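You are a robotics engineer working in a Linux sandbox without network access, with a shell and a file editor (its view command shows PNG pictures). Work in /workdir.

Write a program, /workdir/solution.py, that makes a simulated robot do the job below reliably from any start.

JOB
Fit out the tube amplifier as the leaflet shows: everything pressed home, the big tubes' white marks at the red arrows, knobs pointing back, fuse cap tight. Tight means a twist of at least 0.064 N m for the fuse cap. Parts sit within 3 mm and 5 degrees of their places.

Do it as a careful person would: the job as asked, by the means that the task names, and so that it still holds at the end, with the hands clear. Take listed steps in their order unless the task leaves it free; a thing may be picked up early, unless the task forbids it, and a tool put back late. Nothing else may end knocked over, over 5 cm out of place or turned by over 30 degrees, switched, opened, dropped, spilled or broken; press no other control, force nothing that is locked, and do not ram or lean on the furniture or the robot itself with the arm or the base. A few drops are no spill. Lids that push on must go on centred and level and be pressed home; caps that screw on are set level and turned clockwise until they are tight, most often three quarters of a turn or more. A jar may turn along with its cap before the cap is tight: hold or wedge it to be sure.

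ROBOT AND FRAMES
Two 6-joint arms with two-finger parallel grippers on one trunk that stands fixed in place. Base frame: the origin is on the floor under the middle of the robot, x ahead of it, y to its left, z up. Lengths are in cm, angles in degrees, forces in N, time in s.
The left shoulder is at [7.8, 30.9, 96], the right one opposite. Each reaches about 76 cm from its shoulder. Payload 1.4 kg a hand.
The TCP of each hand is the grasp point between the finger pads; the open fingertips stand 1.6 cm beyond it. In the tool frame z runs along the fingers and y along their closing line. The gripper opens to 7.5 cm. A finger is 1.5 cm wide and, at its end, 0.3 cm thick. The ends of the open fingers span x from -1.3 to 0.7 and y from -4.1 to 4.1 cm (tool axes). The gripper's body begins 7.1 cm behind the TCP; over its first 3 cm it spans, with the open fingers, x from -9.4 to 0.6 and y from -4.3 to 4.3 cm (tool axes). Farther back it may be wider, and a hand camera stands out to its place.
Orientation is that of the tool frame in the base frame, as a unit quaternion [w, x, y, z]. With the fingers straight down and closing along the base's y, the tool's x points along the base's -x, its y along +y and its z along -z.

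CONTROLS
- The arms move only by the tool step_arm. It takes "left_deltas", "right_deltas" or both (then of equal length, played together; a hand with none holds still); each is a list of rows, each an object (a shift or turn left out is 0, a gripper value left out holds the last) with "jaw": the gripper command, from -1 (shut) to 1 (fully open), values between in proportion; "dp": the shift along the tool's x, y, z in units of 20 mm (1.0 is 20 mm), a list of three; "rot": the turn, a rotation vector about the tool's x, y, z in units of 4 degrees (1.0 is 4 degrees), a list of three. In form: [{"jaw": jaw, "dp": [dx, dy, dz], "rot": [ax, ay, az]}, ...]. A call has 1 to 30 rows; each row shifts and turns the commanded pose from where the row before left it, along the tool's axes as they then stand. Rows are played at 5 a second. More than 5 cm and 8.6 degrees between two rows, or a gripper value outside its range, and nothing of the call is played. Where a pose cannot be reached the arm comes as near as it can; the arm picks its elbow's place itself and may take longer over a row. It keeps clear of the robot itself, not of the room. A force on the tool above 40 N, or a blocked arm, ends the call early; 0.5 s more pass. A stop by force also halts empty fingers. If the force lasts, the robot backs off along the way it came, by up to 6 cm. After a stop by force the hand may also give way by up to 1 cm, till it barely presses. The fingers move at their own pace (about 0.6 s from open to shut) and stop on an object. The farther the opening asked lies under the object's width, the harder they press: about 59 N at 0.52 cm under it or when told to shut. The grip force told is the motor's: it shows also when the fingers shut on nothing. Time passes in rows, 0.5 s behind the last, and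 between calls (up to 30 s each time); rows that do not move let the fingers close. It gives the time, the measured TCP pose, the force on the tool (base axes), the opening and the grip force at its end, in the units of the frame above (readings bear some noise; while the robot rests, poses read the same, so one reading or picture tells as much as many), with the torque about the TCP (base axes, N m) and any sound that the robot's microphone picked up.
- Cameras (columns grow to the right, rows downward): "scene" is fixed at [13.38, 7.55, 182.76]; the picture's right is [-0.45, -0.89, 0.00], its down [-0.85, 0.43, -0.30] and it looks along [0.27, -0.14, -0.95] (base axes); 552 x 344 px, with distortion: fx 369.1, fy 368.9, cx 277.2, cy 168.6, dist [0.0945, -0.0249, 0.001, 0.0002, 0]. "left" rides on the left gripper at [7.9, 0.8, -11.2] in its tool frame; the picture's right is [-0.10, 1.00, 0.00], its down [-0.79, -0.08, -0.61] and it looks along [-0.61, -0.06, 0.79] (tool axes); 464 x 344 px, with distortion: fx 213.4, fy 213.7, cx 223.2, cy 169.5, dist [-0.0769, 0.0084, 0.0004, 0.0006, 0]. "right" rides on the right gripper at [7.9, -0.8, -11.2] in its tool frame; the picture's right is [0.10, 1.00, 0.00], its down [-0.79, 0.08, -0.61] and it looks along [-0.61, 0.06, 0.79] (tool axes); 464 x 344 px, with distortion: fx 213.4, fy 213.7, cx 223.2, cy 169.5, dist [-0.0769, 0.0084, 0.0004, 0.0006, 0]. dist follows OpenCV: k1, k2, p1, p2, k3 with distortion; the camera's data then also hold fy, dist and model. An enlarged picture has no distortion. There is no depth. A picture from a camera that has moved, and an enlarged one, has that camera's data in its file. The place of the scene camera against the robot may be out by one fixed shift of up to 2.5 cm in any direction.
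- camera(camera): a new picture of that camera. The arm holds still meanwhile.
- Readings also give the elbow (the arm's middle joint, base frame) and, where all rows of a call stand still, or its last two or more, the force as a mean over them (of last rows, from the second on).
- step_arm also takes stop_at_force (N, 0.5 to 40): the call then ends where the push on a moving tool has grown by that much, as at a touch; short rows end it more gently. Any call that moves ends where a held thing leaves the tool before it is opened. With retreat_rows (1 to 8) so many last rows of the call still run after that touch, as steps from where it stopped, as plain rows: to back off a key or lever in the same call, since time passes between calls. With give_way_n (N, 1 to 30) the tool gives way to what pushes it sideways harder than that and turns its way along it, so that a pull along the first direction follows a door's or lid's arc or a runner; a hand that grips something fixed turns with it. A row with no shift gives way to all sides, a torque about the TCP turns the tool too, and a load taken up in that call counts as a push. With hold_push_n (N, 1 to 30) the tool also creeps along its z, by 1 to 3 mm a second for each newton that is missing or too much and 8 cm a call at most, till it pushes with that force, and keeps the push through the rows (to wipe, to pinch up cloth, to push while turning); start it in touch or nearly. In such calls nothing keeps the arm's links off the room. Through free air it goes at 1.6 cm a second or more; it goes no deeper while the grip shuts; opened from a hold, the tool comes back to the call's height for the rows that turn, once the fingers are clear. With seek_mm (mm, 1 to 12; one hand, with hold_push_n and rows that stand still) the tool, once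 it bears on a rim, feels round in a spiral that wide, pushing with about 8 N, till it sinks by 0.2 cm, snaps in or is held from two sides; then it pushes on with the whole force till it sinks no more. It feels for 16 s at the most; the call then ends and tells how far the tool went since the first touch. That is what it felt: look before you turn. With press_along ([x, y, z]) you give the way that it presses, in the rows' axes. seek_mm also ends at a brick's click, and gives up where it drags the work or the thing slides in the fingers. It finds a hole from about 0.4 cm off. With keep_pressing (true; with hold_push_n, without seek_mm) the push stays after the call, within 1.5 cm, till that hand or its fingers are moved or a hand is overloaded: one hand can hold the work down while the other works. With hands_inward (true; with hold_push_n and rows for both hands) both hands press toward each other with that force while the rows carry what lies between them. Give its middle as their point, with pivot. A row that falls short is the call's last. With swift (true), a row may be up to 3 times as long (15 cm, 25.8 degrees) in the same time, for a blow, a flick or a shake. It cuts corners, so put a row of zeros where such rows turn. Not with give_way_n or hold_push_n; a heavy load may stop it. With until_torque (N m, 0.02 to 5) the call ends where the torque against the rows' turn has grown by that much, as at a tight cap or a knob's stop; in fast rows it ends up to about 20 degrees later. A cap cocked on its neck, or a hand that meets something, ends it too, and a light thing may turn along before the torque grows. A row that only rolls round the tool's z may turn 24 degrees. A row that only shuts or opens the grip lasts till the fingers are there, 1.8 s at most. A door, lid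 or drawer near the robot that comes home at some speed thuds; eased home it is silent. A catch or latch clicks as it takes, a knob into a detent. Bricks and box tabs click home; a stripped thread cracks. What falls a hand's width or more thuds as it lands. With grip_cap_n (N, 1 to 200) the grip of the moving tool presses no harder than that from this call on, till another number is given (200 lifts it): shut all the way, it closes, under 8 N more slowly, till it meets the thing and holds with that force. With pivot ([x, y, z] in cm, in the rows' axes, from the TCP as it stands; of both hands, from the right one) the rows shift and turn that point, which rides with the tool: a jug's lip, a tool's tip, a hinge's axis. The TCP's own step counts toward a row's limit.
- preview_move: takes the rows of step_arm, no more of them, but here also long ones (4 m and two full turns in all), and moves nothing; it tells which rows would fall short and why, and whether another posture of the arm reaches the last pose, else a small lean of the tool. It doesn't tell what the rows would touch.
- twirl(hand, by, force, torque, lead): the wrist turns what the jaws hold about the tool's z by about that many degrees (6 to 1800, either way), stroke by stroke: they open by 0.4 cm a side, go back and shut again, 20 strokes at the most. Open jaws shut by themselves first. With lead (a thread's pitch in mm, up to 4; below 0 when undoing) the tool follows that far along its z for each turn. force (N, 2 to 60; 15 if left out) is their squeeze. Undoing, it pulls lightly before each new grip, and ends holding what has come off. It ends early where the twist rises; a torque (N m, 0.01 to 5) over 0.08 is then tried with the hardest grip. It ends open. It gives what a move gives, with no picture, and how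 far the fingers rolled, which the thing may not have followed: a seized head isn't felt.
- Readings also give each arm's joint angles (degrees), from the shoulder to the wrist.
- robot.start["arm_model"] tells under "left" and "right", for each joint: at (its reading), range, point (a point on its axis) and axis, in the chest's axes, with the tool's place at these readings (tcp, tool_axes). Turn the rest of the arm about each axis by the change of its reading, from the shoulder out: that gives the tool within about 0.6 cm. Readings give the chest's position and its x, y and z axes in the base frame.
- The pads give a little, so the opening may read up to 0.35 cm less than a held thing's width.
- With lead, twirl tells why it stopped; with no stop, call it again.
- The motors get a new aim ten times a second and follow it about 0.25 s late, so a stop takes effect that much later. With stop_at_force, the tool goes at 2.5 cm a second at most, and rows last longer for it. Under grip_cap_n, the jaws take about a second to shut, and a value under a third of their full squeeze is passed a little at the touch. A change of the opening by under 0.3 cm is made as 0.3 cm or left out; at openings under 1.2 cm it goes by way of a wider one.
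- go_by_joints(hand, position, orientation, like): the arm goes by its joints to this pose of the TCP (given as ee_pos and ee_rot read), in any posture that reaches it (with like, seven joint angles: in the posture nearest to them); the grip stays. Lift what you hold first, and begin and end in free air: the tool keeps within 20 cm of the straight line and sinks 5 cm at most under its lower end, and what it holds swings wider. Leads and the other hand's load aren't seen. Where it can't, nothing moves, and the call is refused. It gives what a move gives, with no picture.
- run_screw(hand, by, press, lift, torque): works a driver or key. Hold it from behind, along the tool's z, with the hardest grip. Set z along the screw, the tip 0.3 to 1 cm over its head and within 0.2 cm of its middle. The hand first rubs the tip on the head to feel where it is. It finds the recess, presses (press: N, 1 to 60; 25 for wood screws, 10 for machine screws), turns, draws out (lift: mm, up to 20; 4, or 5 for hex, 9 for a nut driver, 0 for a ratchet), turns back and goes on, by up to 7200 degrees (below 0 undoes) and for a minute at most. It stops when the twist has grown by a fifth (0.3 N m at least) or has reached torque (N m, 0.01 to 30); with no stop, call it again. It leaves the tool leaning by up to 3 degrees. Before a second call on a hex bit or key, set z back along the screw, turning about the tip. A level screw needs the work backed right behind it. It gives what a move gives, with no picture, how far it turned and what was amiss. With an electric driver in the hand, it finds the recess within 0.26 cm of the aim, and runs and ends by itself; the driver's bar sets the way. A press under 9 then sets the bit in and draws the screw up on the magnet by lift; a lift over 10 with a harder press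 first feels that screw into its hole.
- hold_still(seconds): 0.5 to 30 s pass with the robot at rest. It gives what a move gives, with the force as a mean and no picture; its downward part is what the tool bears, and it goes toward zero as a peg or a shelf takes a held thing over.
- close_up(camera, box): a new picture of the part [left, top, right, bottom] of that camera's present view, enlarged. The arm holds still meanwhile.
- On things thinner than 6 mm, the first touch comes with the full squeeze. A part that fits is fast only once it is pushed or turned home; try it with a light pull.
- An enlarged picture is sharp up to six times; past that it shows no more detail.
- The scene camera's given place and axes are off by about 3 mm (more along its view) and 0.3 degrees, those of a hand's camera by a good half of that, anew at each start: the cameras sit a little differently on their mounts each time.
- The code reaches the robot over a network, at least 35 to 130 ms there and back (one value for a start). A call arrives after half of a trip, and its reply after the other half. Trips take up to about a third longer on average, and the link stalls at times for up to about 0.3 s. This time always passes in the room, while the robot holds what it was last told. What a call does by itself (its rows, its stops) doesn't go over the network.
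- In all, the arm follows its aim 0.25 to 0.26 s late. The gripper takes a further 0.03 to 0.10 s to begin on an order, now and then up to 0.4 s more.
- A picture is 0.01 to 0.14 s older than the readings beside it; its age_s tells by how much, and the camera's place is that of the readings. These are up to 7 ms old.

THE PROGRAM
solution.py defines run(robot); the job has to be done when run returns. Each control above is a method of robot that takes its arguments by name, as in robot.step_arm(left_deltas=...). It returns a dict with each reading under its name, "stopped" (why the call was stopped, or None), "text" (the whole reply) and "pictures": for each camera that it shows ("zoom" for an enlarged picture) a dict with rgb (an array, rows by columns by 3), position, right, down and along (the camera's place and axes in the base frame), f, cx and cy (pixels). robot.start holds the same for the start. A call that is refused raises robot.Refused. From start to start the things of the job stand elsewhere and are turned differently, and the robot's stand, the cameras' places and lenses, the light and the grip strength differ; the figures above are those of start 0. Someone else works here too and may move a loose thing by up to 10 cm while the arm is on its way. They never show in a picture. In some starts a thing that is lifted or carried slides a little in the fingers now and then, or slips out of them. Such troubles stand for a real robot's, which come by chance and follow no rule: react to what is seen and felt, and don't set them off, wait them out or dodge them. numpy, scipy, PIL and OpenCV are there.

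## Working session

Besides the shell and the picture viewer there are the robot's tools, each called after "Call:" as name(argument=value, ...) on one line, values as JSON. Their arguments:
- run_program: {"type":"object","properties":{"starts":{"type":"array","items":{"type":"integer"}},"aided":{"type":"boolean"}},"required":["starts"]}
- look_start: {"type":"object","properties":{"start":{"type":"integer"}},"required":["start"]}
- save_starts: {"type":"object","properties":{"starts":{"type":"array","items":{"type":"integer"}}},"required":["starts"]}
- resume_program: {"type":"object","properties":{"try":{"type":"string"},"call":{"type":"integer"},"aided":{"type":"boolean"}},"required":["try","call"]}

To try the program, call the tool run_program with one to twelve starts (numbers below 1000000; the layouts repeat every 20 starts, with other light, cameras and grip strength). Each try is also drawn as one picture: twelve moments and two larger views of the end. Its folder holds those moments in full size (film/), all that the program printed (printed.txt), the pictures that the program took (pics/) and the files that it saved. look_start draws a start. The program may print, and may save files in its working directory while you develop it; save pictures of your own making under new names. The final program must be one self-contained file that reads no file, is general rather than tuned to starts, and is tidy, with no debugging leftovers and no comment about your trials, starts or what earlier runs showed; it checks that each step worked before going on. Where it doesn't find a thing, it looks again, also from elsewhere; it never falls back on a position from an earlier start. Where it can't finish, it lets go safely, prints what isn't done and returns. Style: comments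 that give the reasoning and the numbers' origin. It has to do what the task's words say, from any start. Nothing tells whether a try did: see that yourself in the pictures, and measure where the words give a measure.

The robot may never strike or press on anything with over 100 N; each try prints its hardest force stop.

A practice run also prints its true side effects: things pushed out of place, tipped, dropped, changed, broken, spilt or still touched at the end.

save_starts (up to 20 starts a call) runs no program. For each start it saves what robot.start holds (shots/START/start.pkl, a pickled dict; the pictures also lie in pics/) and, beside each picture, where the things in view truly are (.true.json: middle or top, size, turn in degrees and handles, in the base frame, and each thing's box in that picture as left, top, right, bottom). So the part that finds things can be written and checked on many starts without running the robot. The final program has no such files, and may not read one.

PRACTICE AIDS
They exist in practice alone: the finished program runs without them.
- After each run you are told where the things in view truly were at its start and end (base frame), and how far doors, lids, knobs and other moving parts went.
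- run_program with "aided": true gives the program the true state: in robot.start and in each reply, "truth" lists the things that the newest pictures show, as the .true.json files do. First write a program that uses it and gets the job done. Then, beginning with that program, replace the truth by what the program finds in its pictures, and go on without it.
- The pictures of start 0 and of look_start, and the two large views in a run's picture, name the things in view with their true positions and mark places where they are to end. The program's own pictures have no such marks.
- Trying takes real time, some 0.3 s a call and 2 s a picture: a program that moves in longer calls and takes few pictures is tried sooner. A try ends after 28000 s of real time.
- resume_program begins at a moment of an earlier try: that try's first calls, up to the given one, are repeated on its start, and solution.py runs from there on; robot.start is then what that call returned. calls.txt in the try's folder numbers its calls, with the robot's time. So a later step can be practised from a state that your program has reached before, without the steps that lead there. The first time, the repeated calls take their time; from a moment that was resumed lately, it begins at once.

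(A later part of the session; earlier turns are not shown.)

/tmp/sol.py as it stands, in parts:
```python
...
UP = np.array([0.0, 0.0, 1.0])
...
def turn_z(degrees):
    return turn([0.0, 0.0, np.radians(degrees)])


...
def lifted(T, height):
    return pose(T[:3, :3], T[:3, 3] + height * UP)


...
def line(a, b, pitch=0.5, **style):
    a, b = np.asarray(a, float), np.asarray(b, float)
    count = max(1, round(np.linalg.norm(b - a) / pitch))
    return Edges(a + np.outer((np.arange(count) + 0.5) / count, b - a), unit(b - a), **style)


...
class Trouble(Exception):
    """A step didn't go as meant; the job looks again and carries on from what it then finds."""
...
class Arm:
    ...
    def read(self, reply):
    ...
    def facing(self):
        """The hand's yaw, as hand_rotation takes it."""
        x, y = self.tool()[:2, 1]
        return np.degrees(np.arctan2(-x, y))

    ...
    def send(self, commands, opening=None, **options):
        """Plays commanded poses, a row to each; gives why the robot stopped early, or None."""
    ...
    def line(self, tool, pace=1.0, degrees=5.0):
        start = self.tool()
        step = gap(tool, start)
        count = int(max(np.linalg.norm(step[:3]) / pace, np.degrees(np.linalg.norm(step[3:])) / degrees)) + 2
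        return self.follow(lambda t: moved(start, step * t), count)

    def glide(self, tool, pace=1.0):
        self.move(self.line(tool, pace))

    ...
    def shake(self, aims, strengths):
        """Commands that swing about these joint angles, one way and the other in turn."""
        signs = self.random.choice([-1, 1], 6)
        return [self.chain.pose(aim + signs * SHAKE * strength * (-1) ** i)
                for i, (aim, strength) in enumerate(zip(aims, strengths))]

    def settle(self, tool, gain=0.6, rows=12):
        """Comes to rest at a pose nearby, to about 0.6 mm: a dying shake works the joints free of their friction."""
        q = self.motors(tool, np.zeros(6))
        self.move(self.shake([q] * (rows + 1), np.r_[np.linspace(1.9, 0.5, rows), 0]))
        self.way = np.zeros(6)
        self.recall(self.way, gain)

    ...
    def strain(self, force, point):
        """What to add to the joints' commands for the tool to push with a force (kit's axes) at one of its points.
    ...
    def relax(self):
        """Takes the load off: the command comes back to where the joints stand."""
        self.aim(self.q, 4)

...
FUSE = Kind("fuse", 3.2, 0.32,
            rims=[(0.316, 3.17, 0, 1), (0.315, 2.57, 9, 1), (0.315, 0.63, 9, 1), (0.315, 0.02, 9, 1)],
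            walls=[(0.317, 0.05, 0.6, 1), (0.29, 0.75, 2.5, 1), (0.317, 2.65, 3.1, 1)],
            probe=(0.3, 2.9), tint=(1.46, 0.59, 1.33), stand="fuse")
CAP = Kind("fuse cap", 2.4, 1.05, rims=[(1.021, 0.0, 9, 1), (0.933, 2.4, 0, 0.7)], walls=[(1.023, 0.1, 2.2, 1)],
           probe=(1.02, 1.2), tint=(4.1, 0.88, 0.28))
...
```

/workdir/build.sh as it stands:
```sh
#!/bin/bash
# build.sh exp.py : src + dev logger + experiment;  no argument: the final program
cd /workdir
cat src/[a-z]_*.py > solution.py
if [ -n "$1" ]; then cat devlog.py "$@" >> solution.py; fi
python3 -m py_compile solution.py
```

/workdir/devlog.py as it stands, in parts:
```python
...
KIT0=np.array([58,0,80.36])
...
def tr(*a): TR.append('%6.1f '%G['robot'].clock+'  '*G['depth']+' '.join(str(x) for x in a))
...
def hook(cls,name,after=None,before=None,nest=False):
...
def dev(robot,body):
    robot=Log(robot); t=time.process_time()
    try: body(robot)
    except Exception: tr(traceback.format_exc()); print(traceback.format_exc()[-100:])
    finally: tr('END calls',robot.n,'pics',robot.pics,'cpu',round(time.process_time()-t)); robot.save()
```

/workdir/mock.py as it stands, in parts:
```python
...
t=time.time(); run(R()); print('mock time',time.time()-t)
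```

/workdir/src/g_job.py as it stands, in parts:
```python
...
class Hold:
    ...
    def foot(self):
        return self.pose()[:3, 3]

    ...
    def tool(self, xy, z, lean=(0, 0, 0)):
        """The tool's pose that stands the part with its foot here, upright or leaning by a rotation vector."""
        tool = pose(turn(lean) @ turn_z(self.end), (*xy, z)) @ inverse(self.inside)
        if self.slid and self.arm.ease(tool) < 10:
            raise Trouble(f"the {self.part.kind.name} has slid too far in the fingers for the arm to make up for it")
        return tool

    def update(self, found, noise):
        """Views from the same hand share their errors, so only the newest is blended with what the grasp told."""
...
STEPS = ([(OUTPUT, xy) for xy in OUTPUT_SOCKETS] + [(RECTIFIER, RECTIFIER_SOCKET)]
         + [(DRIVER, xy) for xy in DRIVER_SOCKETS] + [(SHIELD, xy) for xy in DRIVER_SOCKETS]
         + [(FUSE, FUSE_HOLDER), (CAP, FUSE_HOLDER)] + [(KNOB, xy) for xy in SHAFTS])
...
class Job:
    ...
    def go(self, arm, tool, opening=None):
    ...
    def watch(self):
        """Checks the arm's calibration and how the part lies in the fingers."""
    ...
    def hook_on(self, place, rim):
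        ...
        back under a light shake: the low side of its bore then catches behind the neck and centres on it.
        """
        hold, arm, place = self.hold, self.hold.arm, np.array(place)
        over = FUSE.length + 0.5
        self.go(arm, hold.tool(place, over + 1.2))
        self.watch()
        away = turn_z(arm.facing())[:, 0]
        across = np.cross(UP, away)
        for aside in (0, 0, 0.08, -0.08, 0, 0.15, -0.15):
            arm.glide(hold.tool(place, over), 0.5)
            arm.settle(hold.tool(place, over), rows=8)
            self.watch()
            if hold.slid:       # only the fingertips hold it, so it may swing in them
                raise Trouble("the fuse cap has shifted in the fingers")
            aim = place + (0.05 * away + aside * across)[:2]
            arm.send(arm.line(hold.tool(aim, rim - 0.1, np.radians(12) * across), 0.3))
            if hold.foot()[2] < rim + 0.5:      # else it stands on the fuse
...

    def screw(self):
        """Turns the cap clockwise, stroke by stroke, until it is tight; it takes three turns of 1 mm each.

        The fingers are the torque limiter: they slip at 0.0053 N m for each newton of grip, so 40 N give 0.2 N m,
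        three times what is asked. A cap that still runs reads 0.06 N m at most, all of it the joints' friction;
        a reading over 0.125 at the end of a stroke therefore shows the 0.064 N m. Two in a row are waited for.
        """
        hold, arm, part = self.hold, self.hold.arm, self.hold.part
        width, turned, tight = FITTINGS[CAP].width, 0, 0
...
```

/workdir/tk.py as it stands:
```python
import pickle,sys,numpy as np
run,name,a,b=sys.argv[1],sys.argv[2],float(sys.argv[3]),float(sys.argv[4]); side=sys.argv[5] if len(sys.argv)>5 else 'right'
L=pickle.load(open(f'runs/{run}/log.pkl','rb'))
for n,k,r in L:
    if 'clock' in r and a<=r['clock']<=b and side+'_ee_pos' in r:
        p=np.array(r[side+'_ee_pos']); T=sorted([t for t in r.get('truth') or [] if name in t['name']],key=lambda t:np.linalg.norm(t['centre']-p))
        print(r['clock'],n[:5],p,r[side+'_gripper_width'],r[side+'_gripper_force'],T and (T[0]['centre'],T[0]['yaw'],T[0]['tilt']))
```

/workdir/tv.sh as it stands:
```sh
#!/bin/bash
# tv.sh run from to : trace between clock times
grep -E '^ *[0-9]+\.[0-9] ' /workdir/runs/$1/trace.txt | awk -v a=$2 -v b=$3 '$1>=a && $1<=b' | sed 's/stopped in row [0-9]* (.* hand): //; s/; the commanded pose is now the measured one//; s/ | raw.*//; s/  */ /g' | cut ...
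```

Call:
run_program(starts=[201,20,48,18], aided=true)

```text
start 201: the program ran to its end; ended at 75 s after 65 calls; force stops 0; side effects: ta fuse cap is still touched; picture: runs/037_start201/film.png
truly, at the start (base frame, cm): rectifier tube middle [53.0, 30.0, 79.6], turned -55.0 degrees; output tube middle [45.5, 22.5, 80.7], turned -140.0 degrees; output tube middle [45.5, 30.0, 80.7], turned -70.0 degrees; driver tube middle [59.5, -21.5, 78.6], turned -90.0 degrees; driver tube middle [59.5, -26.7, 78.6], turned -90.0 degrees; driver tube middle [59.5, -31.9, 78.6], turned -90.0 degrees; tube shield middle [52.0, -21.1, 78.4], turned -90.0 degrees; tube shield middle [52.0, -26.7, 78.4], turned -90.0 degrees; tube shield middle [52.0, -32.3, 78.4], turned -90.0 degrees; fuse cap middle [60.0, 24.0, 76.6], turned -90.0 degrees; pointer knob middle [43.7, -12.8, 76.4], turned -65.0 degrees; pointer knob middle [43.7, -18.6, 76.4], turned -130.0 degrees; pointer knob middle [43.7, -24.4, 76.4], turned -25.0 degrees; pointer knob middle [43.7, -30.2, 76.4], turned -105.0 degrees; amplifier kit board middle [55.0, 0.0, 75.7], turned -90.0 degrees; amplifier chassis middle [58.0, 0.0, 81.2], turned -90.0 degrees
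truly, at the end (base frame, cm): cartridge fuse middle [51.4, 13.0, 82.0], turned -91.0 degrees; rectifier tube middle [53.0, 30.0, 79.6], turned -55.0 degrees; output tube middle [45.5, 22.5, 80.7], turned -140.0 degrees; output tube middle [45.5, 30.0, 80.7], turned -69.0 degrees; driver tube middle [59.5, -21.5, 78.6], turned -90.0 degrees; driver tube middle [59.5, -26.7, 78.6], turned -90.0 degrees; driver tube middle [59.5, -31.9, 78.6], turned -90.0 degrees; tube shield middle [52.0, -21.1, 78.4], turned -90.0 degrees; tube shield middle [52.0, -26.7, 78.4], turned -90.0 degrees; tube shield middle [52.0, -32.3, 78.4], turned -90.0 degrees; fuse cap middle [51.2, 12.9, 84.9], turned -89.0 degrees; pointer knob middle [43.7, -12.8, 76.4], turned -65.0 degrees; pointer knob middle [43.7, -18.6, 76.4], turned -130.0 degrees; pointer knob middle [43.7, -24.4, 76.4], turned -25.0 degrees; pointer knob middle [43.7, -30.2, 76.4], turned -105.0 degrees; amplifier chassis middle [58.0, 0.0, 81.2], turned -90.0 degrees
ld.slid: raise RuntimeError('slid')
                  ^^^^^^^^^^^^^^^^^^^^^^^^^^
RuntimeError: slid

start 20: the program ran to its end; ended at 234 s after 166 calls; force stops 0; side effects: ta fuse cap is still touched; picture: runs/037_start20/film.png
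truly, at the start (base frame, cm): rectifier tube middle [53.0, 30.0, 79.6], turned -55.0 degrees; output tube middle [45.5, 22.5, 80.7], turned -140.0 degrees; output tube middle [45.5, 30.0, 80.7], turned -70.0 degrees; driver tube middle [59.5, -21.5, 78.6], turned -90.0 degrees; driver tube middle [59.5, -26.7, 78.6], turned -90.0 degrees; driver tube middle [59.5, -31.9, 78.6], turned -90.0 degrees; tube shield middle [52.0, -21.1, 78.4], turned -90.0 degrees; tube shield middle [52.0, -26.7, 78.4], turned -90.0 degrees; tube shield middle [52.0, -32.3, 78.4], turned -90.0 degrees; fuse cap middle [60.0, 24.0, 76.6], turned -90.0 degrees; pointer knob middle [43.7, -12.8, 76.4], turned -65.0 degrees; pointer knob middle [43.7, -18.6, 76.4], turned -130.0 degrees; pointer knob middle [43.7, -24.4, 76.4], turned -25.0 degrees; pointer knob middle [43.7, -30.2, 76.4], turned -105.0 degrees
truly, at the end (base frame, cm): cartridge fuse middle [51.3, 13.0, 82.0], turned -82.0 degrees; output tube middle [45.5, 22.5, 80.7], turned -140.0 degrees; output tube middle [45.5, 30.0, 80.7], turned -69.0 degrees; driver tube middle [59.5, -21.5, 78.6], turned -90.0 degrees; driver tube middle [59.5, -26.7, 78.6], turned -90.0 degrees; driver tube middle [59.5, -31.9, 78.6], turned -90.0 degrees; tube shield middle [52.0, -21.1, 78.4], turned -90.0 degrees; tube shield middle [52.0, -26.7, 78.4], turned -90.0 degrees; tube shield middle [52.0, -32.3, 78.4], turned -90.0 degrees; fuse cap middle [51.1, 13.1, 85.3], turned -85.0 degrees; pointer knob middle [43.7, -12.8, 76.4], turned -65.0 degrees; pointer knob middle [43.7, -18.6, 76.4], turned -130.0 degrees; pointer knob middle [43.7, -24.4, 76.4], turned -25.0 degrees; pointer knob middle [43.7, -30.2, 76.4], turned -105.0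 degrees; amplifier chassis middle [58.0, 0.0, 81.2], turned -90.0 degrees; amplifier kit board middle [55.0, 0.0, 75.7], turned -90.0 degrees
ld.slid: raise RuntimeError('slid')
                  ^^^^^^^^^^^^^^^^^^^^^^^^^^
RuntimeError: slid

start 48: the program ran to its end; ended at 388 s after 276 calls; force stops 2, the hardest at 46 N; side effects: ta fuse cap is still touched; picture: runs/037_start48/film.png
truly, at the start (base frame, cm): rectifier tube middle [53.0, 30.0, 79.6], turned -55.0 degrees; output tube middle [45.5, 22.5, 80.7], turned -140.0 degrees; output tube middle [45.5, 30.0, 80.7], turned -70.0 degrees; driver tube middle [59.5, -21.5, 78.6], turned -90.0 degrees; driver tube middle [59.5, -26.7, 78.6], turned -90.0 degrees; driver tube middle [59.5, -31.9, 78.6], turned -90.0 degrees; tube shield middle [52.0, -21.1, 78.4], turned -90.0 degrees; tube shield middle [52.0, -26.7, 78.4], turned -90.0 degrees; tube shield middle [52.0, -32.3, 78.4], turned -90.0 degrees; fuse cap middle [60.0, 24.0, 76.6], turned -90.0 degrees; pointer knob middle [43.7, -12.8, 76.4], turned -65.0 degrees; pointer knob middle [43.7, -18.6, 76.4], turned -130.0 degrees; pointer knob middle [43.7, -24.4, 76.4], turned -25.0 degrees; pointer knob middle [43.7, -30.2, 76.4], turned -105.0 degrees
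truly, at the end (base frame, cm): cartridge fuse middle [51.3, 13.0, 82.0], turned -101.0 degrees; rectifier tube middle [53.0, 30.0, 79.6], turned -55.0 degrees; output tube middle [45.5, 22.5, 80.7], turned -139.0 degrees; output tube middle [45.5, 30.0, 80.7], turned -69.0 degrees; driver tube middle [59.5, -21.5, 78.6], turned -90.0 degrees; driver tube middle [59.5, -26.7, 78.6], turned -90.0 degrees; driver tube middle [59.5, -31.9, 78.6], turned -90.0 degrees; tube shield middle [52.0, -21.1, 78.4], turned -90.0 degrees; tube shield middle [52.0, -26.7, 78.4], turned -90.0 degrees; tube shield middle [52.0, -32.3, 78.4], turned -90.0 degrees; fuse cap middle [51.7, 13.0, 85.5], turned -74.0 degrees; pointer knob middle [43.7, -12.8, 76.4], turned -65.0 degrees; pointer knob middle [43.7, -18.6, 76.4], turned -130.0 degrees; pointer knob middle [43.7, -24.4, 76.4], turned -25.0 degrees; pointer knob middle [43.7, -30.2, 76.4], turned -105.0 degrees; amplifier chassis middle [58.0, 0.0, 81.2], turned -90.0 degrees
ld.slid: raise RuntimeError('slid')
                  ^^^^^^^^^^^^^^^^^^^^^^^^^^
RuntimeError: slid

start 18: the program ran to its end; ended at 417 s after 297 calls; force stops 1, the hardest at 46 N; side effects: ta fuse cap is still touched; picture: runs/037_start18/film.png
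truly, at the start (base frame, cm): rectifier tube middle [53.0, 30.0, 79.6], turned -55.0 degrees; output tube middle [45.5, 22.5, 80.7], turned -140.0 degrees; output tube middle [45.5, 30.0, 80.7], turned -70.0 degrees; driver tube middle [59.5, -21.5, 78.6], turned -90.0 degrees; driver tube middle [59.5, -26.7, 78.6], turned -90.0 degrees; driver tube middle [59.5, -31.9, 78.6], turned -90.0 degrees; tube shield middle [52.0, -21.1, 78.4], turned -90.0 degrees; tube shield middle [52.0, -26.7, 78.4], turned -90.0 degrees; tube shield middle [52.0, -32.3, 78.4], turned -90.0 degrees; fuse cap middle [60.0, 24.0, 76.6], turned -90.0 degrees; pointer knob middle [43.7, -12.8, 76.4], turned -65.0 degrees; pointer knob middle [43.7, -18.6, 76.4], turned -130.0 degrees; pointer knob middle [43.7, -24.4, 76.4], turned -25.0 degrees; pointer knob middle [43.7, -30.2, 76.4], turned -105.0 degrees
truly, at the end (base frame, cm): cartridge fuse middle [51.3, 13.0, 82.0], turned -78.0 degrees; rectifier tube middle [53.0, 30.0, 79.6], turned -55.0 degrees; output tube middle [45.5, 22.5, 80.7], turned -140.0 degrees; output tube middle [45.5, 30.0, 80.7], turned -70.0 degrees; driver tube middle [59.5, -21.5, 78.6], turned -90.0 degrees; driver tube middle [59.5, -26.7, 78.6], turned -90.0 degrees; driver tube middle [59.5, -31.9, 78.6], turned -90.0 degrees; tube shield middle [52.0, -21.1, 78.4], turned -90.0 degrees; tube shield middle [52.0, -26.7, 78.4], turned -90.0 degrees; tube shield middle [52.0, -32.3, 78.4], turned -90.0 degrees; fuse cap middle [51.6, 12.9, 84.7], turned -85.0 degrees; pointer knob middle [43.7, -12.8, 76.4], turned -65.0 degrees; pointer knob middle [43.7, -18.6, 76.4], turned -130.0 degrees; pointer knob middle [43.7, -24.4, 76.4], turned -25.0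 degrees; pointer knob middle [43.7, -30.2, 76.4], turned -105.0 degrees; amplifier chassis middle [58.0, 0.0, 81.2], turned -90.0 degrees
^^^^^^^
  File "solution.py", line 2072, in _hook
    raise RuntimeError('done')
RuntimeError: done
```

```bash
cd /workdir; for s in 201 20 48 18; do echo == $s; grep -E "choose|RES |SLID|!!" runs/037_start$s/trace.txt | sed 's/array//; s/  */ /g; s/\[ /[/g' | cut -c1-200; done; W=200 ./tv.sh 037_start201 55 80
```

```text
== 201
 7.1 choose ('[-4.44 21.52 -4.97] y0.0 t0.2', 'left', (-50, 50, np.float64(0.020416823386397158)))
 45.1 choose ('[2.08 24.03 -4.96] y-0.0 t0.2', 'left', (-50, 50, np.float64(-0.0135627875987062)))
 69.8 watch sh 0.74/38 SLID [4.7, 0.3] - [-6.48 12.88 5.4 ] y-0.5 t0.9 err [-0. -0.03 -0.04] tyaw -90.0 tilt 1 | raw [0. -0. -0. -0. -0. -0.]
 74.5 watch sh 0.78/40 SLID [1.3] - [-6.74 12.86 3.26] y-0.1 t0.6 err [0.07 -0.05 -0.08] tyaw -89.0 tilt 1 | raw [0.01 -0.04 0.01 0.12 0.19 -0.05]
== 20
 7.8 choose ('[-4.49 21.54 -4.95] y0.0 t0.1', 'left', (-50, 50, np.float64(0.03323287788549071)))
 30.9 watch sh 0.86/76 SLID [4.9, 0.9] - [-7.15 13.88 4.87] y0.3 t5.0 err [-0.15 0.22 -0.07] tyaw -93.0 tilt 3 | raw [-0.06 0.07 0.03 -0.01 -0. 0. ]
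 36.6 watch sh 0.90/79 SLID [3.8] - [-6.85 13.19 2.35] y-1.2 t2.5 err [-0.11 0.14 0.01] tyaw -93.0 tilt 5 | raw [0. -0.01 -0.04 1.71 1.05 1.24]
 48.4 choose ('[2.05 24.04 -4.96] y0.0 t0.1', 'left', (-50, 50, np.float64(0.007264448503095296)))
 85.3 RES -0.3 0.45 ON [-0.5 -0.1 3.58] [0.19 -0.06 2.13] [-1.79 -1.37 -0.3 ] [0.09 0.11 2.15] [-0.06 0.08 1.66] (([-0. , 0. , 2.94]), 0)
 105.0 RES 0.25 0.25 off [0.3 -0.03 3.75] [0.28 -0.04 2.14] [-2.88 -0.34 1.4 ] [0.14 0.09 2.16] [0.37 0.09 2.15] (([0.3 , -0.3 , 3.44]), 0)
 124.1 RES 0.25 0.25 ON [0.23 -0.01 3.74] [0.32 -0.06 2.12] [-1.55 -0.92 0. ] [-0.19 0.06 1.94] [0.03 0.04 1.67] (([-0. , 0. , 2.94]), 0)
 143.3 RES 0 0.25 ON [0.06 -0. 3.67] [0.18 -0.07 2.06] [-2. -0.68 0.5 ] [-0.14 0.05 1.87] [0.11 0.03 1.69] (([-0. , 0. , 2.94]), 0)
 162.5 RES 0 0.05 ON [-0.03 -0.23 3.71] [0.27 0.15 2.21] [-1.09 -1.31 0.3 ] [-0.12 0.09 1.85] [0.13 0.02 1.67] (([-0. , 0. , 2.94]), 0)
 176.0 RES -0.3 0.25 rim [-0.22 0.09 3.93] [0.1 0.13 2.27] [-1.92 -1.53 -0.3 ] [0.1 0.29 2.27] (([0.3 , -0.1 , 3.54]), 11)
 189.4 RES -0.3 0.05 rim [-0.41 0.2 3.65] [-0.13 0.07 2.29] [-0.95 -1.29 0.4 ] [-0.14 0.2 2.32] (([-0. , 0. , 3.54]), 11)
 208.7 RES 0.25 0.05 ON [0.45 0.13 3.78] [0.31 -0.05 2.09] [-1.65 -0.58 0.2 ] [-0.06 0.08 1.84] [0.13 0.05 1.64] (([-0. , 0. , 2.94]), 0)
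 228.1 RES 0 0.45 ON [0.03 -0.08 3.51] [0.41 -0.07 2.12] [-0.82 0.42 0.7 ] [-0.03 0.05 1.91] [-0.03 0.01 1.8 ] (([-0.1 , 0.1 , 3.14]), 8)
 233.8 watch sh 0.79/53 SLID [7.9, 0.5] - [-6.76 12.98 3.7 ] y0.2 t7.6 err [0.03 0. -0.05] tyaw -85.0 tilt 8 | raw [0. -0. -0. -0.01 -0.01 0. ]
== 48
 7.5 choose ('[-4.4 21.51 -4.93] y0.0 t0.3', 'left', (-50, 50, np.float64(0.0296845741377833)))
 45.4 choose ('[2.06 24.04 -4.91] y0.0 t0.3', 'left', (-20, 35, np.float64(0.0020132420334427136)))
 58.8 !! 53 stopped in row 3 (left hand): the force on the tool passed its limit at 45 N (the readings are from after the stop); the commanded pose is now the measured one None 
 63.4 choose ('[1.98 23.96 -4.92] y-0.0 t0.3', 'left', (-20, 35, np.float64(-0.00165595369807264)))
 75.3 !! 67 stopped in row 2 (left hand): the force on the tool passed its limit at 46 N (the readings are from after the stop); the commanded pose is now the measured one None 
 80.2 choose ('[1.98 23.97 -4.92] y0.0 t0.2', 'left', (0, 35, np.float64(0.012150001654725153)))
 102.2 RES 0.25 0.05 fuse [0.3 0.08 3.6 ] [0.62 -0.12 3.06] [-2.71 1.79 3.5 ] (([0.8 , -0.2 , 4.34]), 11)
 121.5 RES 0.25 0.45 ON [0.06 0.05 3.67] [0.35 -0.01 2.17] [-2. -0.01 -0.2 ] [-0.12 -0.11 1.99] [-0.02 0.01 1.71] (([-0. , 0. , 2.94]), 0)
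 134.7 RES -0.3 0.05 rim [-0.12 -0.01 3.72] [-0.13 -0.09 2.4 ] [-2.6 0.79 -0.8 ] [0.02 -0.16 2.42] (([0.2 , -0.1 , 3.54]), 11)
 154.0 RES 0.25 0.25 ON [0.09 -0.01 3.86] [0.35 -0.07 2.23] [-2.9 0.59 0.8 ] [-0.1 -0.1 1.95] [-0.06 -0.02 1.75] (([-0. , 0. , 2.94]), 0)
 172.9 RES -0.3 0.05 ON [-0.28 -0.12 3.61] [-0.15 -0.14 2.35] [-3.2 -0.11 0.5 ] [-0.11 -0.2 1.94] [-0.1 -0.11 1.77] (([-0. , 0. , 2.94]), 0)
 192.1 RES 0 0.25 ON [-0.08 0. 3.53] [0.3 -0.06 2.18] [-1.41 1.29 -0.3 ] [-0.13 -0.15 1.97] [-0.09 -0.05 1.73] (([-0. , 0. , 2.94]), 0)
 211.3 RES 0 0.45 ON [-0.01 -0.12 3.43] [0.3 -0.02 2.2 ] [-3.1 0.79 -0.1 ] [-0.15 -0.1 1.99] [-0.1 0.02 1.74] (([-0. , 0. , 2.94]), 0)
 230.2 RES -0.3 0.25 ON [-0.21 -0.09 3.7 ] [-0.04 -0.01 2.2 ] [-2.5 0.99 -0.6 ] [-0.13 -0.1 2. ] [-0.17 0.01 1.76] (([-0. , 0. , 3.04]), 0)
 238.7 RES 0.25 0.05 fuse [0.3 -0.07 3.87] [0.53 -0.14 3.08] [-2.8 0.89 3.2 ] (([0.8 , -0.1 , 4.24]), 10)
 257.9 RES -0.3 0.25 ON [-0.15 0.03 3.68] [-0.08 0.01 2.38] [-2.7 0.49 1.6 ] [-0.17 -0.16 2. ] [-0.14 -0.06 1.75] (([-0. , 0. , 2.94]), 0)
 266.2 RES 0.25 0.45 fuse [0.14 -0. 3.56] [0.52 -0.08 3.05] [-4.11 1.48 2.5 ] (([0.7 , -0.1 , 4.24]), 11)
 285.6 RES 0 0.25 ON [-0.05 -0.04 3.9 ] [0.22 -0.07 2.21] [-3. 1.19 0.1 ] [-0.17 -0.12 1.97] [-0.17 -0.09 1.77] (([-0. , 0. , 2.94]), 0)
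 304.9 RES -0.3 0.45 ON [-0.35 0. 3.43] [0.14 0.03 2.16] [-2. 0.29 -0.5 ] [-0.13 -0.05 2.01] [-0.1 0.04 1.74] (([-0. , 0. , 2.94]), 0)
 324.2 RES -0.3 0.45 ON [-0.37 0.04 3.64] [0.18 0.02 2.17] [-2.2 -0.71 -0.7 ] [-0.2 -0.11 1.96] [-0.19 -0.05 1.73] (([-0.1 , 0. , 2.94]), 0)
 343.4 RES 0 0.05 ON [-0.04 0.05 3.61] [0.02 0.02 2. ] [-2.3 0.79 -1. ] [-0.22 -0.08 1.95] [-0.09 0.01 1.75] (([-0. , 0. , 2.94]), 0)
 362.6 RES 0 0.45 ON [0.12 -0.04 3.7 ] [0.26 0.06 2.18] [-2.2 0.09 -0.5 ] [-0.27 -0.1 1.96] [-0.09 -0.04 1.71] (([-0. , 0. , 2.94]), 0)
 381.7 RES 0 0.05 ON [-0.02 0.01 3.49] [0.02 0.07 2.2 ] [-2.4 1.09 -0.2 ] [-0.25 -0.08 1.95] [-0.27 0.01 1.76] (([-0.1 , 0. , 3.04]), 6)
 387.3 watch sh 0.82/54 SLID [8.0, 0.5] - [-6.12 12.98 3.97] y0.2 t7.1 err [0.03 -0.01 0.02] tyaw -74.0 tilt 7 | raw [0. -0. -0. -0. -0.01 0. ]
== 18
 7.6 choose ('[-4.51 21.54 -4.95] y0.0 t0.1', 'left', (-50, 50, np.float64(0.003934156397435163)))
 95.3 choose ('[1.99 24.06 -4.91] y0.3 t0.9', 'left', (-20, 35, np.float64(0.2622699005995061)))
 108.1 !! 87 stopped in row 3 (left hand): the force on the tool passed its limit at 46 N (the readings are from after the stop); the commanded pose is now the measured one None 
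 112.9 choose ('[1.95 24.02 -4.92] y0.3 t0.5', 'left', (-50, 35, np.float64(0.31192983730703966)))
 148.2 RES 0 0.25 ON [-0.14 -0.05 3.52] [0.27 0.03 2.27] [-2.37 -1.29 0. ] [-0.13 0.03 2.1 ] [-0.12 0.01 1.75] (([-0. , 0. , 2.94]), 0)
 156.4 RES 0.25 0.05 fuse [0.35 -0.07 3.86] [0.57 0.06 3.14] [-3.4 -0.81 2.8 ] (([0.6 , -0.5 , 4.34]), 10)
 175.3 RES -0.3 0.05 ON [-0.15 0.04 3.93] [-0.15 0.03 2.43] [-1.79 -1.37 0.3 ] [-0.13 0.02 2.01] [-0.11 -0.02 1.72] (([-0. , 0. , 2.94]), 0)
 194.2 RES 0 0.45 ON [-0.05 -0.03 3.36] [0.3 0.03 2.27] [-2.86 0.16 -0.1 ] [-0.06 0.01 2.23] [-0.12 -0.02 1.73] (([-0. , 0. , 2.94]), 0)
 202.2 RES 0.25 0.05 fuse [0.27 0.07 3.51] [0.49 0.15 3.14] [-2.74 -1.89 2.5 ] (([0.6 , -0.5 , 4.34]), 10)
 220.8 RES -0.3 0.25 ON [-0.25 -0. 3.71] [-0.03 0.12 2.42] [-3.11 -0.15 -0.4 ] [-0.13 0.09 2.12] [-0.09 -0.04 1.72] (([-0. , 0. , 2.94]), 0)
 229.1 RES 0.25 0.45 fuse [0.15 0.07 3.64] [0.69 0.13 3.11] [-3.44 -0.39 2.9 ] (([0.7 , -0.7 , 4.24]), 11)
 237.3 RES 0.25 0.25 fuse [0.3 -0.09 3.62] [0.61 0.01 3.13] [-2.52 -1.94 2.9 ] (([0.6 , -0.6 , 4.24]), 11)
 256.3 RES -0.3 0.05 ON [-0.29 0.09 3.77] [-0.16 0.04 2.45] [-2.01 -2.1 0.4 ] [-0.15 0.03 2.06] [-0.09 -0.03 1.72] (([-0. , 0. , 2.94]), 0)
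 264.4 RES 0.25 0.25 fuse [0.17 0.06 3.63] [0.76 0.1 3.09] [-2.48 -0.8 2.4 ] (([0.7 , -0.7 , 4.24]), 10)
 283.4 RES -0.3 0.45 ON [-0.16 0.04 3.97] [0.12 0.01 2.25] [-2.17 -1.05 0.1 ] [-0.15 0.04 2.01] [-0.11 0. 1.69] (([-0. , 0. , 2.94]), 0)
 302.2 RES -0.3 0.45 ON [-0.33 0.1 3.47] [0.05 0.03 2.11] [-2.59 -0.45 0.4 ] [-0.21 0.04 1.98] [-0.11 0.03 1.73] (([-0. , 0. , 2.94]), 0)
 321.0 RES 0 0.05 ON [0.12 0.01 3.94] [0.07 0.02 2.14] [-1.73 -0.52 0.4 ] [-0.14 0.08 1.97] [-0.11 0.03 1.7 ] (([-0. , 0. , 2.94]), 0)
 340.0 RES 0 0.25 ON [-0.02 -0.14 3.51] [0.2 0. 2.23] [-2.08 -1.26 0.7 ] [-0.16 0.03 2. ] [-0.1 -0.02 1.71] (([-0. , 0. , 2.94]), 0)
 358.9 RES 0 0.05 ON [-0.01 0.07 3.71] [0. -0.04 2.08] [-2.42 -0.72 -0.5 ] [-0.17 0.04 1.99] [-0.06 0.03 1.76] (([-0. , 0. , 2.94]), 0)
 377.5 RES -0.3 0.25 ON [-0.41 -0.03 3.77] [-0.09 0.04 1.99] [-3.64 0.16 -0.5 ] [-0.14 0.1 1.96] [-0.04 0.04 1.74] (([-0. , 0. , 2.94]), 0)
 396.4 RES 0.25 0.45 off [0.32 0.07 3.56] [0.39 0.02 2.21] [-2.7 -1.53 0.7 ] [0.13 0.08 2.22] [0.32 0.08 2.17] (([0.3 , -0.2 , 3.44]), 0)
 415.2 RES 0 0.45 off [-0.12 -0.08 3.54] [0.33 0.01 2.22] [-1.92 -0.75 -0.3 ] [0.08 0.06 2.24] [0.19 0.09 2.21] (([0.2 , -0.1 , 3.44]), 1)
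 64.5 taken 1.98 inside [1.56 0.08 1.85]
 69.8 watch sh 0.74/38 SLID [4.7, 0.3] - [-6.48 12.88 5.4 ] y-0.5 t0.9 err [-0. -0.03 -0.04] tyaw -90.0 tilt 1
 74.5 look True sh 0.60/380 inn [ 0.02 -0.03 -0.12 0.04 0.05 -0.08]
 74.5 watch sh 0.78/40 SLID [1.3] - [-6.74 12.86 3.26] y-0.1 t0.6 err [ 0.07 -0.05 -0.08] tyaw -89.0 tilt 1
 74.5 Traceback (most recent call last):
 74.5 END calls 65 pics 37 cpu 10
```

```bash
cd /workdir && python3 - <<'E'
p='src/g_job.py'; s=open(p).read()
a=s.index("        for aside in (0, 0, 0.08, -0.08, 0, 0.15, -0.15):"); b=s.index("    def screw(self):")
new='''        # It catches from about 2 mm off; along the line of sight the pictures may misplace it by 3 mm.
        for ahead, aside in ((0, 0), (0, 0), (0.2, 0), (-0.2, 0), (0, 0.12), (0, -0.12), (0.35, 0)):
            aim = place + (ahead * away + aside * across)[:2]
            arm.glide(hold.tool(aim, over), 0.5)
            arm.settle(hold.tool(aim, over), rows=8)
            self.watch()
            if hold.slid:       # only the fingertips hold it, so it may swing in them
                raise Trouble("the fuse cap has shifted in the fingers")
            arm.send(arm.line(hold.tool(aim + 0.2 * away[:2], rim - 0.1, np.radians(12) * across), 0.3))
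            if hold.foot()[2] < rim + 0.5:      # else it stands on the fuse
                pushes = np.interp(range(13), [0, 3, 9], [1.5, 1.5, -3.5])
                aims = [arm.q + arm.strain(push * away - 4 * UP, hold.inside[:3, 3]) for push in pushes]
                arm.send(arm.shake(aims, [0.8] * 12 + [0]))
                arm.relax()
                # Only a level push tells whether it has caught: the neck then goes in by 4.5 mm.
                arm.send(arm.line(hold.tool(aim, rim - 0.45), 0.3, 2))
                arm.send(arm.shake([arm.q + arm.strain(-4 * UP, hold.inside[:3, 3])] * 7, [0.6] * 6 + [0]))
                on = hold.foot()[2] < rim - 0.22
                arm.relax()
                if on:
                    return
            arm.send(arm.line(lifted(arm.tool(), 1.0), 0.3))
            if hold.foot()[2] < rim + 0.1 and arm.force[2] < -4:        # the thread holds it already
                arm.relax()
                return
        hold.returning = True       # a fresh grasp has other errors
        raise Trouble("the fuse cap won't go on")

'''
s=s[:a]+new+s[b:]
open(p,'w').write(s)
E
grep -n "returning" src/*.py
cat > x11.py <<'E'
# cap only, all parts known, in-hand bias injected; several goes
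STEPS_ALL=list(STEPS)
_ho=Job.hook_on
def _hook(self,place,rim):
    hold=self.hold; arm=hold.arm
    for bias in G.setdefault('biases',[-0.3,0.3,0,-0.4,0.2,0,-0.3,0.3]):
        self.go(arm, hold.tool(place, 4.9)); away=turn_z(arm.facing())[:2,0]; G['nw']=0
        _ho(self,np.array(place)+bias*away,rim)
        L=[t for t in G['robot'].last.get('truth') or [] if t['name']=='fuse cap']
        tr('RES',bias,'tries',G['nw']-1,hold.foot()-[*place,0],L and (np.array(L[0]['centre'])-KIT0-[*place,0],L[0]['tilt']))
        G['biases']=G['biases'][1:]
        if not G['biases']: return
        arm.send(arm.line(lifted(arm.tool(), 1.0), 0.3))
        if hold.foot()[2] < rim + 0.1 and arm.force[2] < -4: arm.relax(); tr('thread'); return
        arm.glide(hold.tool(place,4.0),0.5)
Job.hook_on=_hook
hook(Job,'watch',before=lambda j:G.update(nw=G.get('nw',0)+1))
_fit=Job.fit
def _f(j,kind,place):
    if kind in (FUSE,CAP): return _fit(j,kind,place)
Job.fit=_f
Job.screw=lambda j:(_ for _ in ()).throw(RuntimeError('done'))
_run=run
def run(robot): dev(robot,_run)
E
./build.sh x11.py && OMP_NUM_THREADS=1 timeout 550 python3 mock.py | tail -3; grep RES /tmp/mock/trace.txt
```

```text
src/g_job.py:99:        self.returning = False                  # whether it is on its way back to where it stood
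src/g_job.py:501:        hold.returning = True       # a fresh grasp has other errors
src/g_job.py:585:        hold.end, hold.returning = ends[0] if ends else yaw, True
src/g_job.py:653:        if self.hold and (self.hold.slid or self.hold.returning):       # better stood back and taken afresh
Stopped: no fuse could be taken to its place. Not fitted: fuse, fuse cap, knob, knob, knob, knob.
mock time 14.84308648109436
```

```bash
cd /workdir && sed -i 's/if kind in (FUSE,CAP): return/if kind in (FUSE,CAP,OUTPUT,RECTIFIER): return/' x11.py && ./build.sh x11.py && OMP_NUM_THREADS=1 timeout 550 python3 mock.py | tail -3; grep RES /tmp/mock/trace.txt
```

```text
RuntimeError: done

mock time 26.878783464431763
 240.1 RES -0.3 tries 1 [-0.12  0.31  1.27] []
 264.3 RES 0.3 tries 1 [-0.19 -0.14  1.2 ] []
 291.3 RES 0 tries 1 [-0.16  0.1   1.28] []
 317.9 RES -0.4 tries 1 [-0.11  0.31  1.27] []
 344.7 RES 0.2 tries 1 [-0.07  0.05  1.37] []
 371.3 RES 0 tries 1 [-0.24  0.09  1.23] []
 398.3 RES -0.3 tries 1 [-0.17  0.28  1.23] []
 422.7 RES 0.3 tries 1 [-0.01 -0.02  1.45] []
```

Call:
run_program(starts=[201,20,48,18], aided=true)

```text
start 201: the program ran to its end; ended at 407 s after 336 calls; force stops 0; side effects: ta fuse cap is still touched; picture: runs/038_start201/film.png
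truly, at the start (base frame, cm): rectifier tube middle [53.0, 30.0, 79.6], turned -55.0 degrees; output tube middle [45.5, 22.5, 80.7], turned -140.0 degrees; output tube middle [45.5, 30.0, 80.7], turned -70.0 degrees; driver tube middle [59.5, -21.5, 78.6], turned -90.0 degrees; driver tube middle [59.5, -26.7, 78.6], turned -90.0 degrees; driver tube middle [59.5, -31.9, 78.6], turned -90.0 degrees; tube shield middle [52.0, -21.1, 78.4], turned -90.0 degrees; tube shield middle [52.0, -26.7, 78.4], turned -90.0 degrees; tube shield middle [52.0, -32.3, 78.4], turned -90.0 degrees; fuse cap middle [60.0, 24.0, 76.6], turned -90.0 degrees; pointer knob middle [43.7, -12.8, 76.4], turned -65.0 degrees; pointer knob middle [43.7, -18.6, 76.4], turned -130.0 degrees; pointer knob middle [43.7, -24.4, 76.4], turned -25.0 degrees; pointer knob middle [43.7, -30.2, 76.4], turned -105.0 degrees; amplifier kit board middle [55.0, 0.0, 75.7], turned -90.0 degrees; amplifier chassis middle [58.0, 0.0, 81.2], turned -90.0 degrees
truly, at the end (base frame, cm): rectifier tube middle [58.0, 13.0, 84.5], turned -89.0 degrees; output tube middle [58.0, 6.5, 85.6], turned -91.0 degrees; output tube middle [58.0, 0.0, 85.6], turned -90.0 degrees; driver tube middle [59.5, -21.5, 78.6], turned -90.0 degrees; driver tube middle [59.5, -26.7, 78.6], turned -90.0 degrees; driver tube middle [59.5, -31.9, 78.6], turned -90.0 degrees; tube shield middle [52.0, -21.1, 78.4], turned -90.0 degrees; tube shield middle [52.0, -26.7, 78.4], turned -90.0 degrees; tube shield middle [52.0, -32.3, 78.4], turned -90.0 degrees; fuse cap middle [55.3, 11.6, 97.6], turned -107.0 degrees; pointer knob middle [43.7, -12.8, 76.4], turned -65.0 degrees; pointer knob middle [43.7, -18.6, 76.4], turned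 -130.0 degrees; pointer knob middle [43.7, -24.4, 76.4], turned -25.0 degrees; pointer knob middle [43.7, -30.2, 76.4], turned -105.0 degrees; amplifier chassis middle [58.0, 0.0, 81.2], turned -90.0 degrees; amplifier kit board middle [55.0, 0.0, 75.7], turned -90.0 degrees
Stopped: the fuse cap has slid too far in the fingers for the arm to make up for it. Not fitted: fuse cap, knob, knob, knob, knob.
The hands are not clear: the fuse cap has slid too far in the fingers for the arm to make up for it.

start 20: the program ran to its end; ended at 515 s after 425 calls; force stops 0; side effects: ta fuse cap is still touched; picture: runs/038_start20/film.png
truly, at the start (base frame, cm): rectifier tube middle [53.0, 30.0, 79.6], turned -55.0 degrees; output tube middle [45.5, 22.5, 80.7], turned -140.0 degrees; output tube middle [45.5, 30.0, 80.7], turned -70.0 degrees; driver tube middle [59.5, -21.5, 78.6], turned -90.0 degrees; driver tube middle [59.5, -26.7, 78.6], turned -90.0 degrees; driver tube middle [59.5, -31.9, 78.6], turned -90.0 degrees; tube shield middle [52.0, -21.1, 78.4], turned -90.0 degrees; tube shield middle [52.0, -26.7, 78.4], turned -90.0 degrees; tube shield middle [52.0, -32.3, 78.4], turned -90.0 degrees; fuse cap middle [60.0, 24.0, 76.6], turned -90.0 degrees; pointer knob middle [43.7, -12.8, 76.4], turned -65.0 degrees; pointer knob middle [43.7, -18.6, 76.4], turned -130.0 degrees; pointer knob middle [43.7, -24.4, 76.4], turned -25.0 degrees; pointer knob middle [43.7, -30.2, 76.4], turned -105.0 degrees
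truly, at the end (base frame, cm): cartridge fuse middle [51.3, 13.0, 82.0], turned -84.0 degrees; rectifier tube middle [58.0, 13.0, 84.5], turned -89.0 degrees; output tube middle [58.0, 6.5, 85.6], turned -91.0 degrees; output tube middle [58.0, 0.0, 85.6], turned -89.0 degrees; driver tube middle [59.5, -21.5, 78.6], turned -90.0 degrees; driver tube middle [59.5, -26.7, 78.6], turned -90.0 degrees; driver tube middle [59.5, -31.9, 78.6], turned -90.0 degrees; tube shield middle [52.0, -21.1, 78.4], turned -90.0 degrees; tube shield middle [52.0, -26.7, 78.4], turned -90.0 degrees; tube shield middle [52.0, -32.3, 78.4], turned -90.0 degrees; fuse cap middle [51.4, 13.0, 83.3], turned -94.0 degrees; pointer knob middle [43.7, -12.8, 76.4], turned -65.0 degrees; pointer knob middle [43.7, -18.6, 76.4], turned -130.0 degrees; pointer knob middle [43.7, -24.4, 76.4], turned -25.0 degrees; pointer knob middle [43.7, -30.2, 76.4], turned -105.0 degrees; amplifier chassis middle [58.0, 0.0, 81.2], turned -90.0 degrees
 in <genexpr>
    Job.screw=lambda j:(_ for _ in ()).throw(RuntimeError('done'))
RuntimeError: done

start 48: the program ran to its end; ended at 710 s after 738 calls; force stops 0; side effects: none; picture: runs/038_start48/film.png
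truly, at the start (base frame, cm): rectifier tube middle [53.0, 30.0, 79.6], turned -55.0 degrees; output tube middle [45.5, 22.5, 80.7], turned -140.0 degrees; output tube middle [45.5, 30.0, 80.7], turned -70.0 degrees; driver tube middle [59.5, -21.5, 78.6], turned -90.0 degrees; driver tube middle [59.5, -26.7, 78.6], turned -90.0 degrees; driver tube middle [59.5, -31.9, 78.6], turned -90.0 degrees; tube shield middle [52.0, -21.1, 78.4], turned -90.0 degrees; tube shield middle [52.0, -26.7, 78.4], turned -90.0 degrees; tube shield middle [52.0, -32.3, 78.4], turned -90.0 degrees; fuse cap middle [60.0, 24.0, 76.6], turned -90.0 degrees; pointer knob middle [43.7, -12.8, 76.4], turned -65.0 degrees; pointer knob middle [43.7, -18.6, 76.4], turned -130.0 degrees; pointer knob middle [43.7, -24.4, 76.4], turned -25.0 degrees; pointer knob middle [43.7, -30.2, 76.4], turned -105.0 degrees
truly, at the end (base frame, cm): rectifier tube middle [58.0, 13.0, 84.5], turned -90.0 degrees; output tube middle [58.0, 6.5, 85.6], turned -89.0 degrees; output tube middle [58.0, 0.0, 85.6], turned -91.0 degrees; driver tube middle [59.5, -21.5, 78.6], turned -90.0 degrees; driver tube middle [59.5, -26.7, 78.6], turned -90.0 degrees; driver tube middle [59.5, -31.9, 78.6], turned -90.0 degrees; tube shield middle [52.0, -21.1, 78.4], turned -90.0 degrees; tube shield middle [52.0, -26.7, 78.4], turned -90.0 degrees; tube shield middle [52.0, -32.3, 78.4], turned -90.0 degrees; fuse cap middle [51.1, 13.3, 83.4], turned -93.0 degrees; pointer knob middle [43.7, -12.8, 76.4], turned -65.0 degrees; pointer knob middle [43.7, -18.6, 76.4], turned -130.0 degrees; pointer knob middle [43.7, -24.4, 76.4], turned -25.0 degrees; pointer knob middle [43.7, -30.2, 76.4], turned -105.0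 degrees
Stopped: no fuse cap could be taken to its place. Not fitted: fuse cap, knob, knob, knob, knob.

start 18: the program ran to its end; ended at 528 s after 841 calls; force stops 0; side effects: ta output on the floor; picture: runs/038_start18/film.png
truly, at the start (base frame, cm): rectifier tube middle [53.0, 30.0, 79.6], turned -55.0 degrees; output tube middle [45.5, 22.5, 80.7], turned -140.0 degrees; output tube middle [45.5, 30.0, 80.7], turned -70.0 degrees; driver tube middle [59.5, -21.5, 78.6], turned -90.0 degrees; driver tube middle [59.5, -26.7, 78.6], turned -90.0 degrees; driver tube middle [59.5, -31.9, 78.6], turned -90.0 degrees; tube shield middle [52.0, -21.1, 78.4], turned -90.0 degrees; tube shield middle [52.0, -26.7, 78.4], turned -90.0 degrees; tube shield middle [52.0, -32.3, 78.4], turned -90.0 degrees; fuse cap middle [60.0, 24.0, 76.6], turned -90.0 degrees; pointer knob middle [43.7, -12.8, 76.4], turned -65.0 degrees; pointer knob middle [43.7, -18.6, 76.4], turned -130.0 degrees; pointer knob middle [43.7, -24.4, 76.4], turned -25.0 degrees; pointer knob middle [43.7, -30.2, 76.4], turned -105.0 degrees
truly, at the end (base frame, cm): cartridge fuse middle [53.5, 21.5, 77.0], turned -90.0 degrees; rectifier tube middle [53.0, 30.0, 79.6], turned -55.0 degrees; output tube middle [58.0, 0.0, 85.6], turned -90.0 degrees; output tube middle [17.2, 23.2, 2.1], turned 44.0 degrees; driver tube middle [59.5, -21.5, 78.6], turned -90.0 degrees; driver tube middle [59.5, -26.7, 78.6], turned -90.0 degrees; driver tube middle [59.5, -31.9, 78.6], turned -90.0 degrees; tube shield middle [52.0, -21.1, 78.4], turned -90.0 degrees; tube shield middle [52.0, -26.7, 78.4], turned -90.0 degrees; tube shield middle [52.0, -32.3, 78.4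], turned -90.0 degrees; fuse cap middle [60.0, 24.0, 76.6], turned -90.0 degrees; pointer knob middle [43.7, -12.8, 76.4], turned -65.0 degrees; pointer knob middle [43.7, -18.6, 76.4], turned -130.0 degrees; pointer knob middle [43.7, -24.4, 76.4], turned -25.0 degrees; pointer knob middle [43.7, -30.2, 76.4], turned -105.0 degrees
Stopped: no output tube could be taken to its place. Not fitted: output tube, rectifier tube, driver tube, driver tube, driver tube, shield, shield, shield, fuse, fuse cap, knob, knob, knob, knob.
```

```bash
cd /workdir && grep -n -E "=====|!!|TROUBLE|SLID" runs/038_start18/trace.txt | head -8 | cut -c1-150; T=$(grep -m1 "left the tool" runs/038_start18/trace.txt | awk '{print $1}'); W=150 ./tv.sh 038_start18 $(python3 -c "print($T-12,$T+2)"); python3 tk.py 038_start18 output $(python3 -c "print($T-8,$T+4)") left
```

```text
1:   0.0 ===== output tube (0.0, 0.0) call 0
72:  88.7 !! 128 stopped in row 5 (left hand): the held thing left the tool; the commanded pose is now the measured one None 
73:  88.7 TROUBLE enter the part has slipped out of the fingers
75:  90.3 !! 129 None thud 
77:  91.8 ===== output tube (0.0, 0.0) call 130
149: 187.6 !! 270 None snap 26
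156: 198.7 ===== output tube (0.0, 6.5) call 281
211: 247.8 TROUBLE fit no output tube could be taken to its place
 77.7 inspect output tube True sh 0.87/266 [3.2] M [-12.45 29.99 -4.77] y-159.5 t0.1 err [ 0.04 -0.01 -0.01] yaw 0.5 tilt 0
 82.5 taken 3.06 inside [3.06 0.02 3.46]
 84.7 watch sh 0.83/277 [1.2] M [-12.62 30. -1.46] y-159.4 t0.8 err [-0.06 0.06 -0. ] yaw 0.6 tilt 1
 88.7 !! 128 the held thing left the tool None 
 88.7 TROUBLE enter the part has slipped out of the fingers
 88.7 RECOVER
 90.3 !! 129 None thud 
 90.3 aim [-12.13 30.05 10.16] F [1.1 0.8 0.2]
80.9 step_ [45.69 29.93 80.1 ] 4.28 0.0 ([45.5, 30.0, 80.7], -70.0, 0)
82.5 step_ [45.68 29.91 80.1 ] 3.06 55.4 ([45.5, 30.0, 80.7], -69.0, 0)
84.7 step_ [45.63 29.93 83.44] 3.06 55.0 ([45.4, 30.0, 84.0], -69.0, 1)
88.7 step_ [46.14 29.92 95.14] 0.0 42.3 ([45.5, 22.5, 80.7], -140.0, 0)
90.3 step_ [46.14 29.93 95.11] 0.0 42.4 ([45.5, 22.5, 80.7], -140.0, 0)
91.8 step_ [46.09 29.97 97.05] 0.0 42.3 ([45.5, 22.5, 80.7], -140.0, 0)
```

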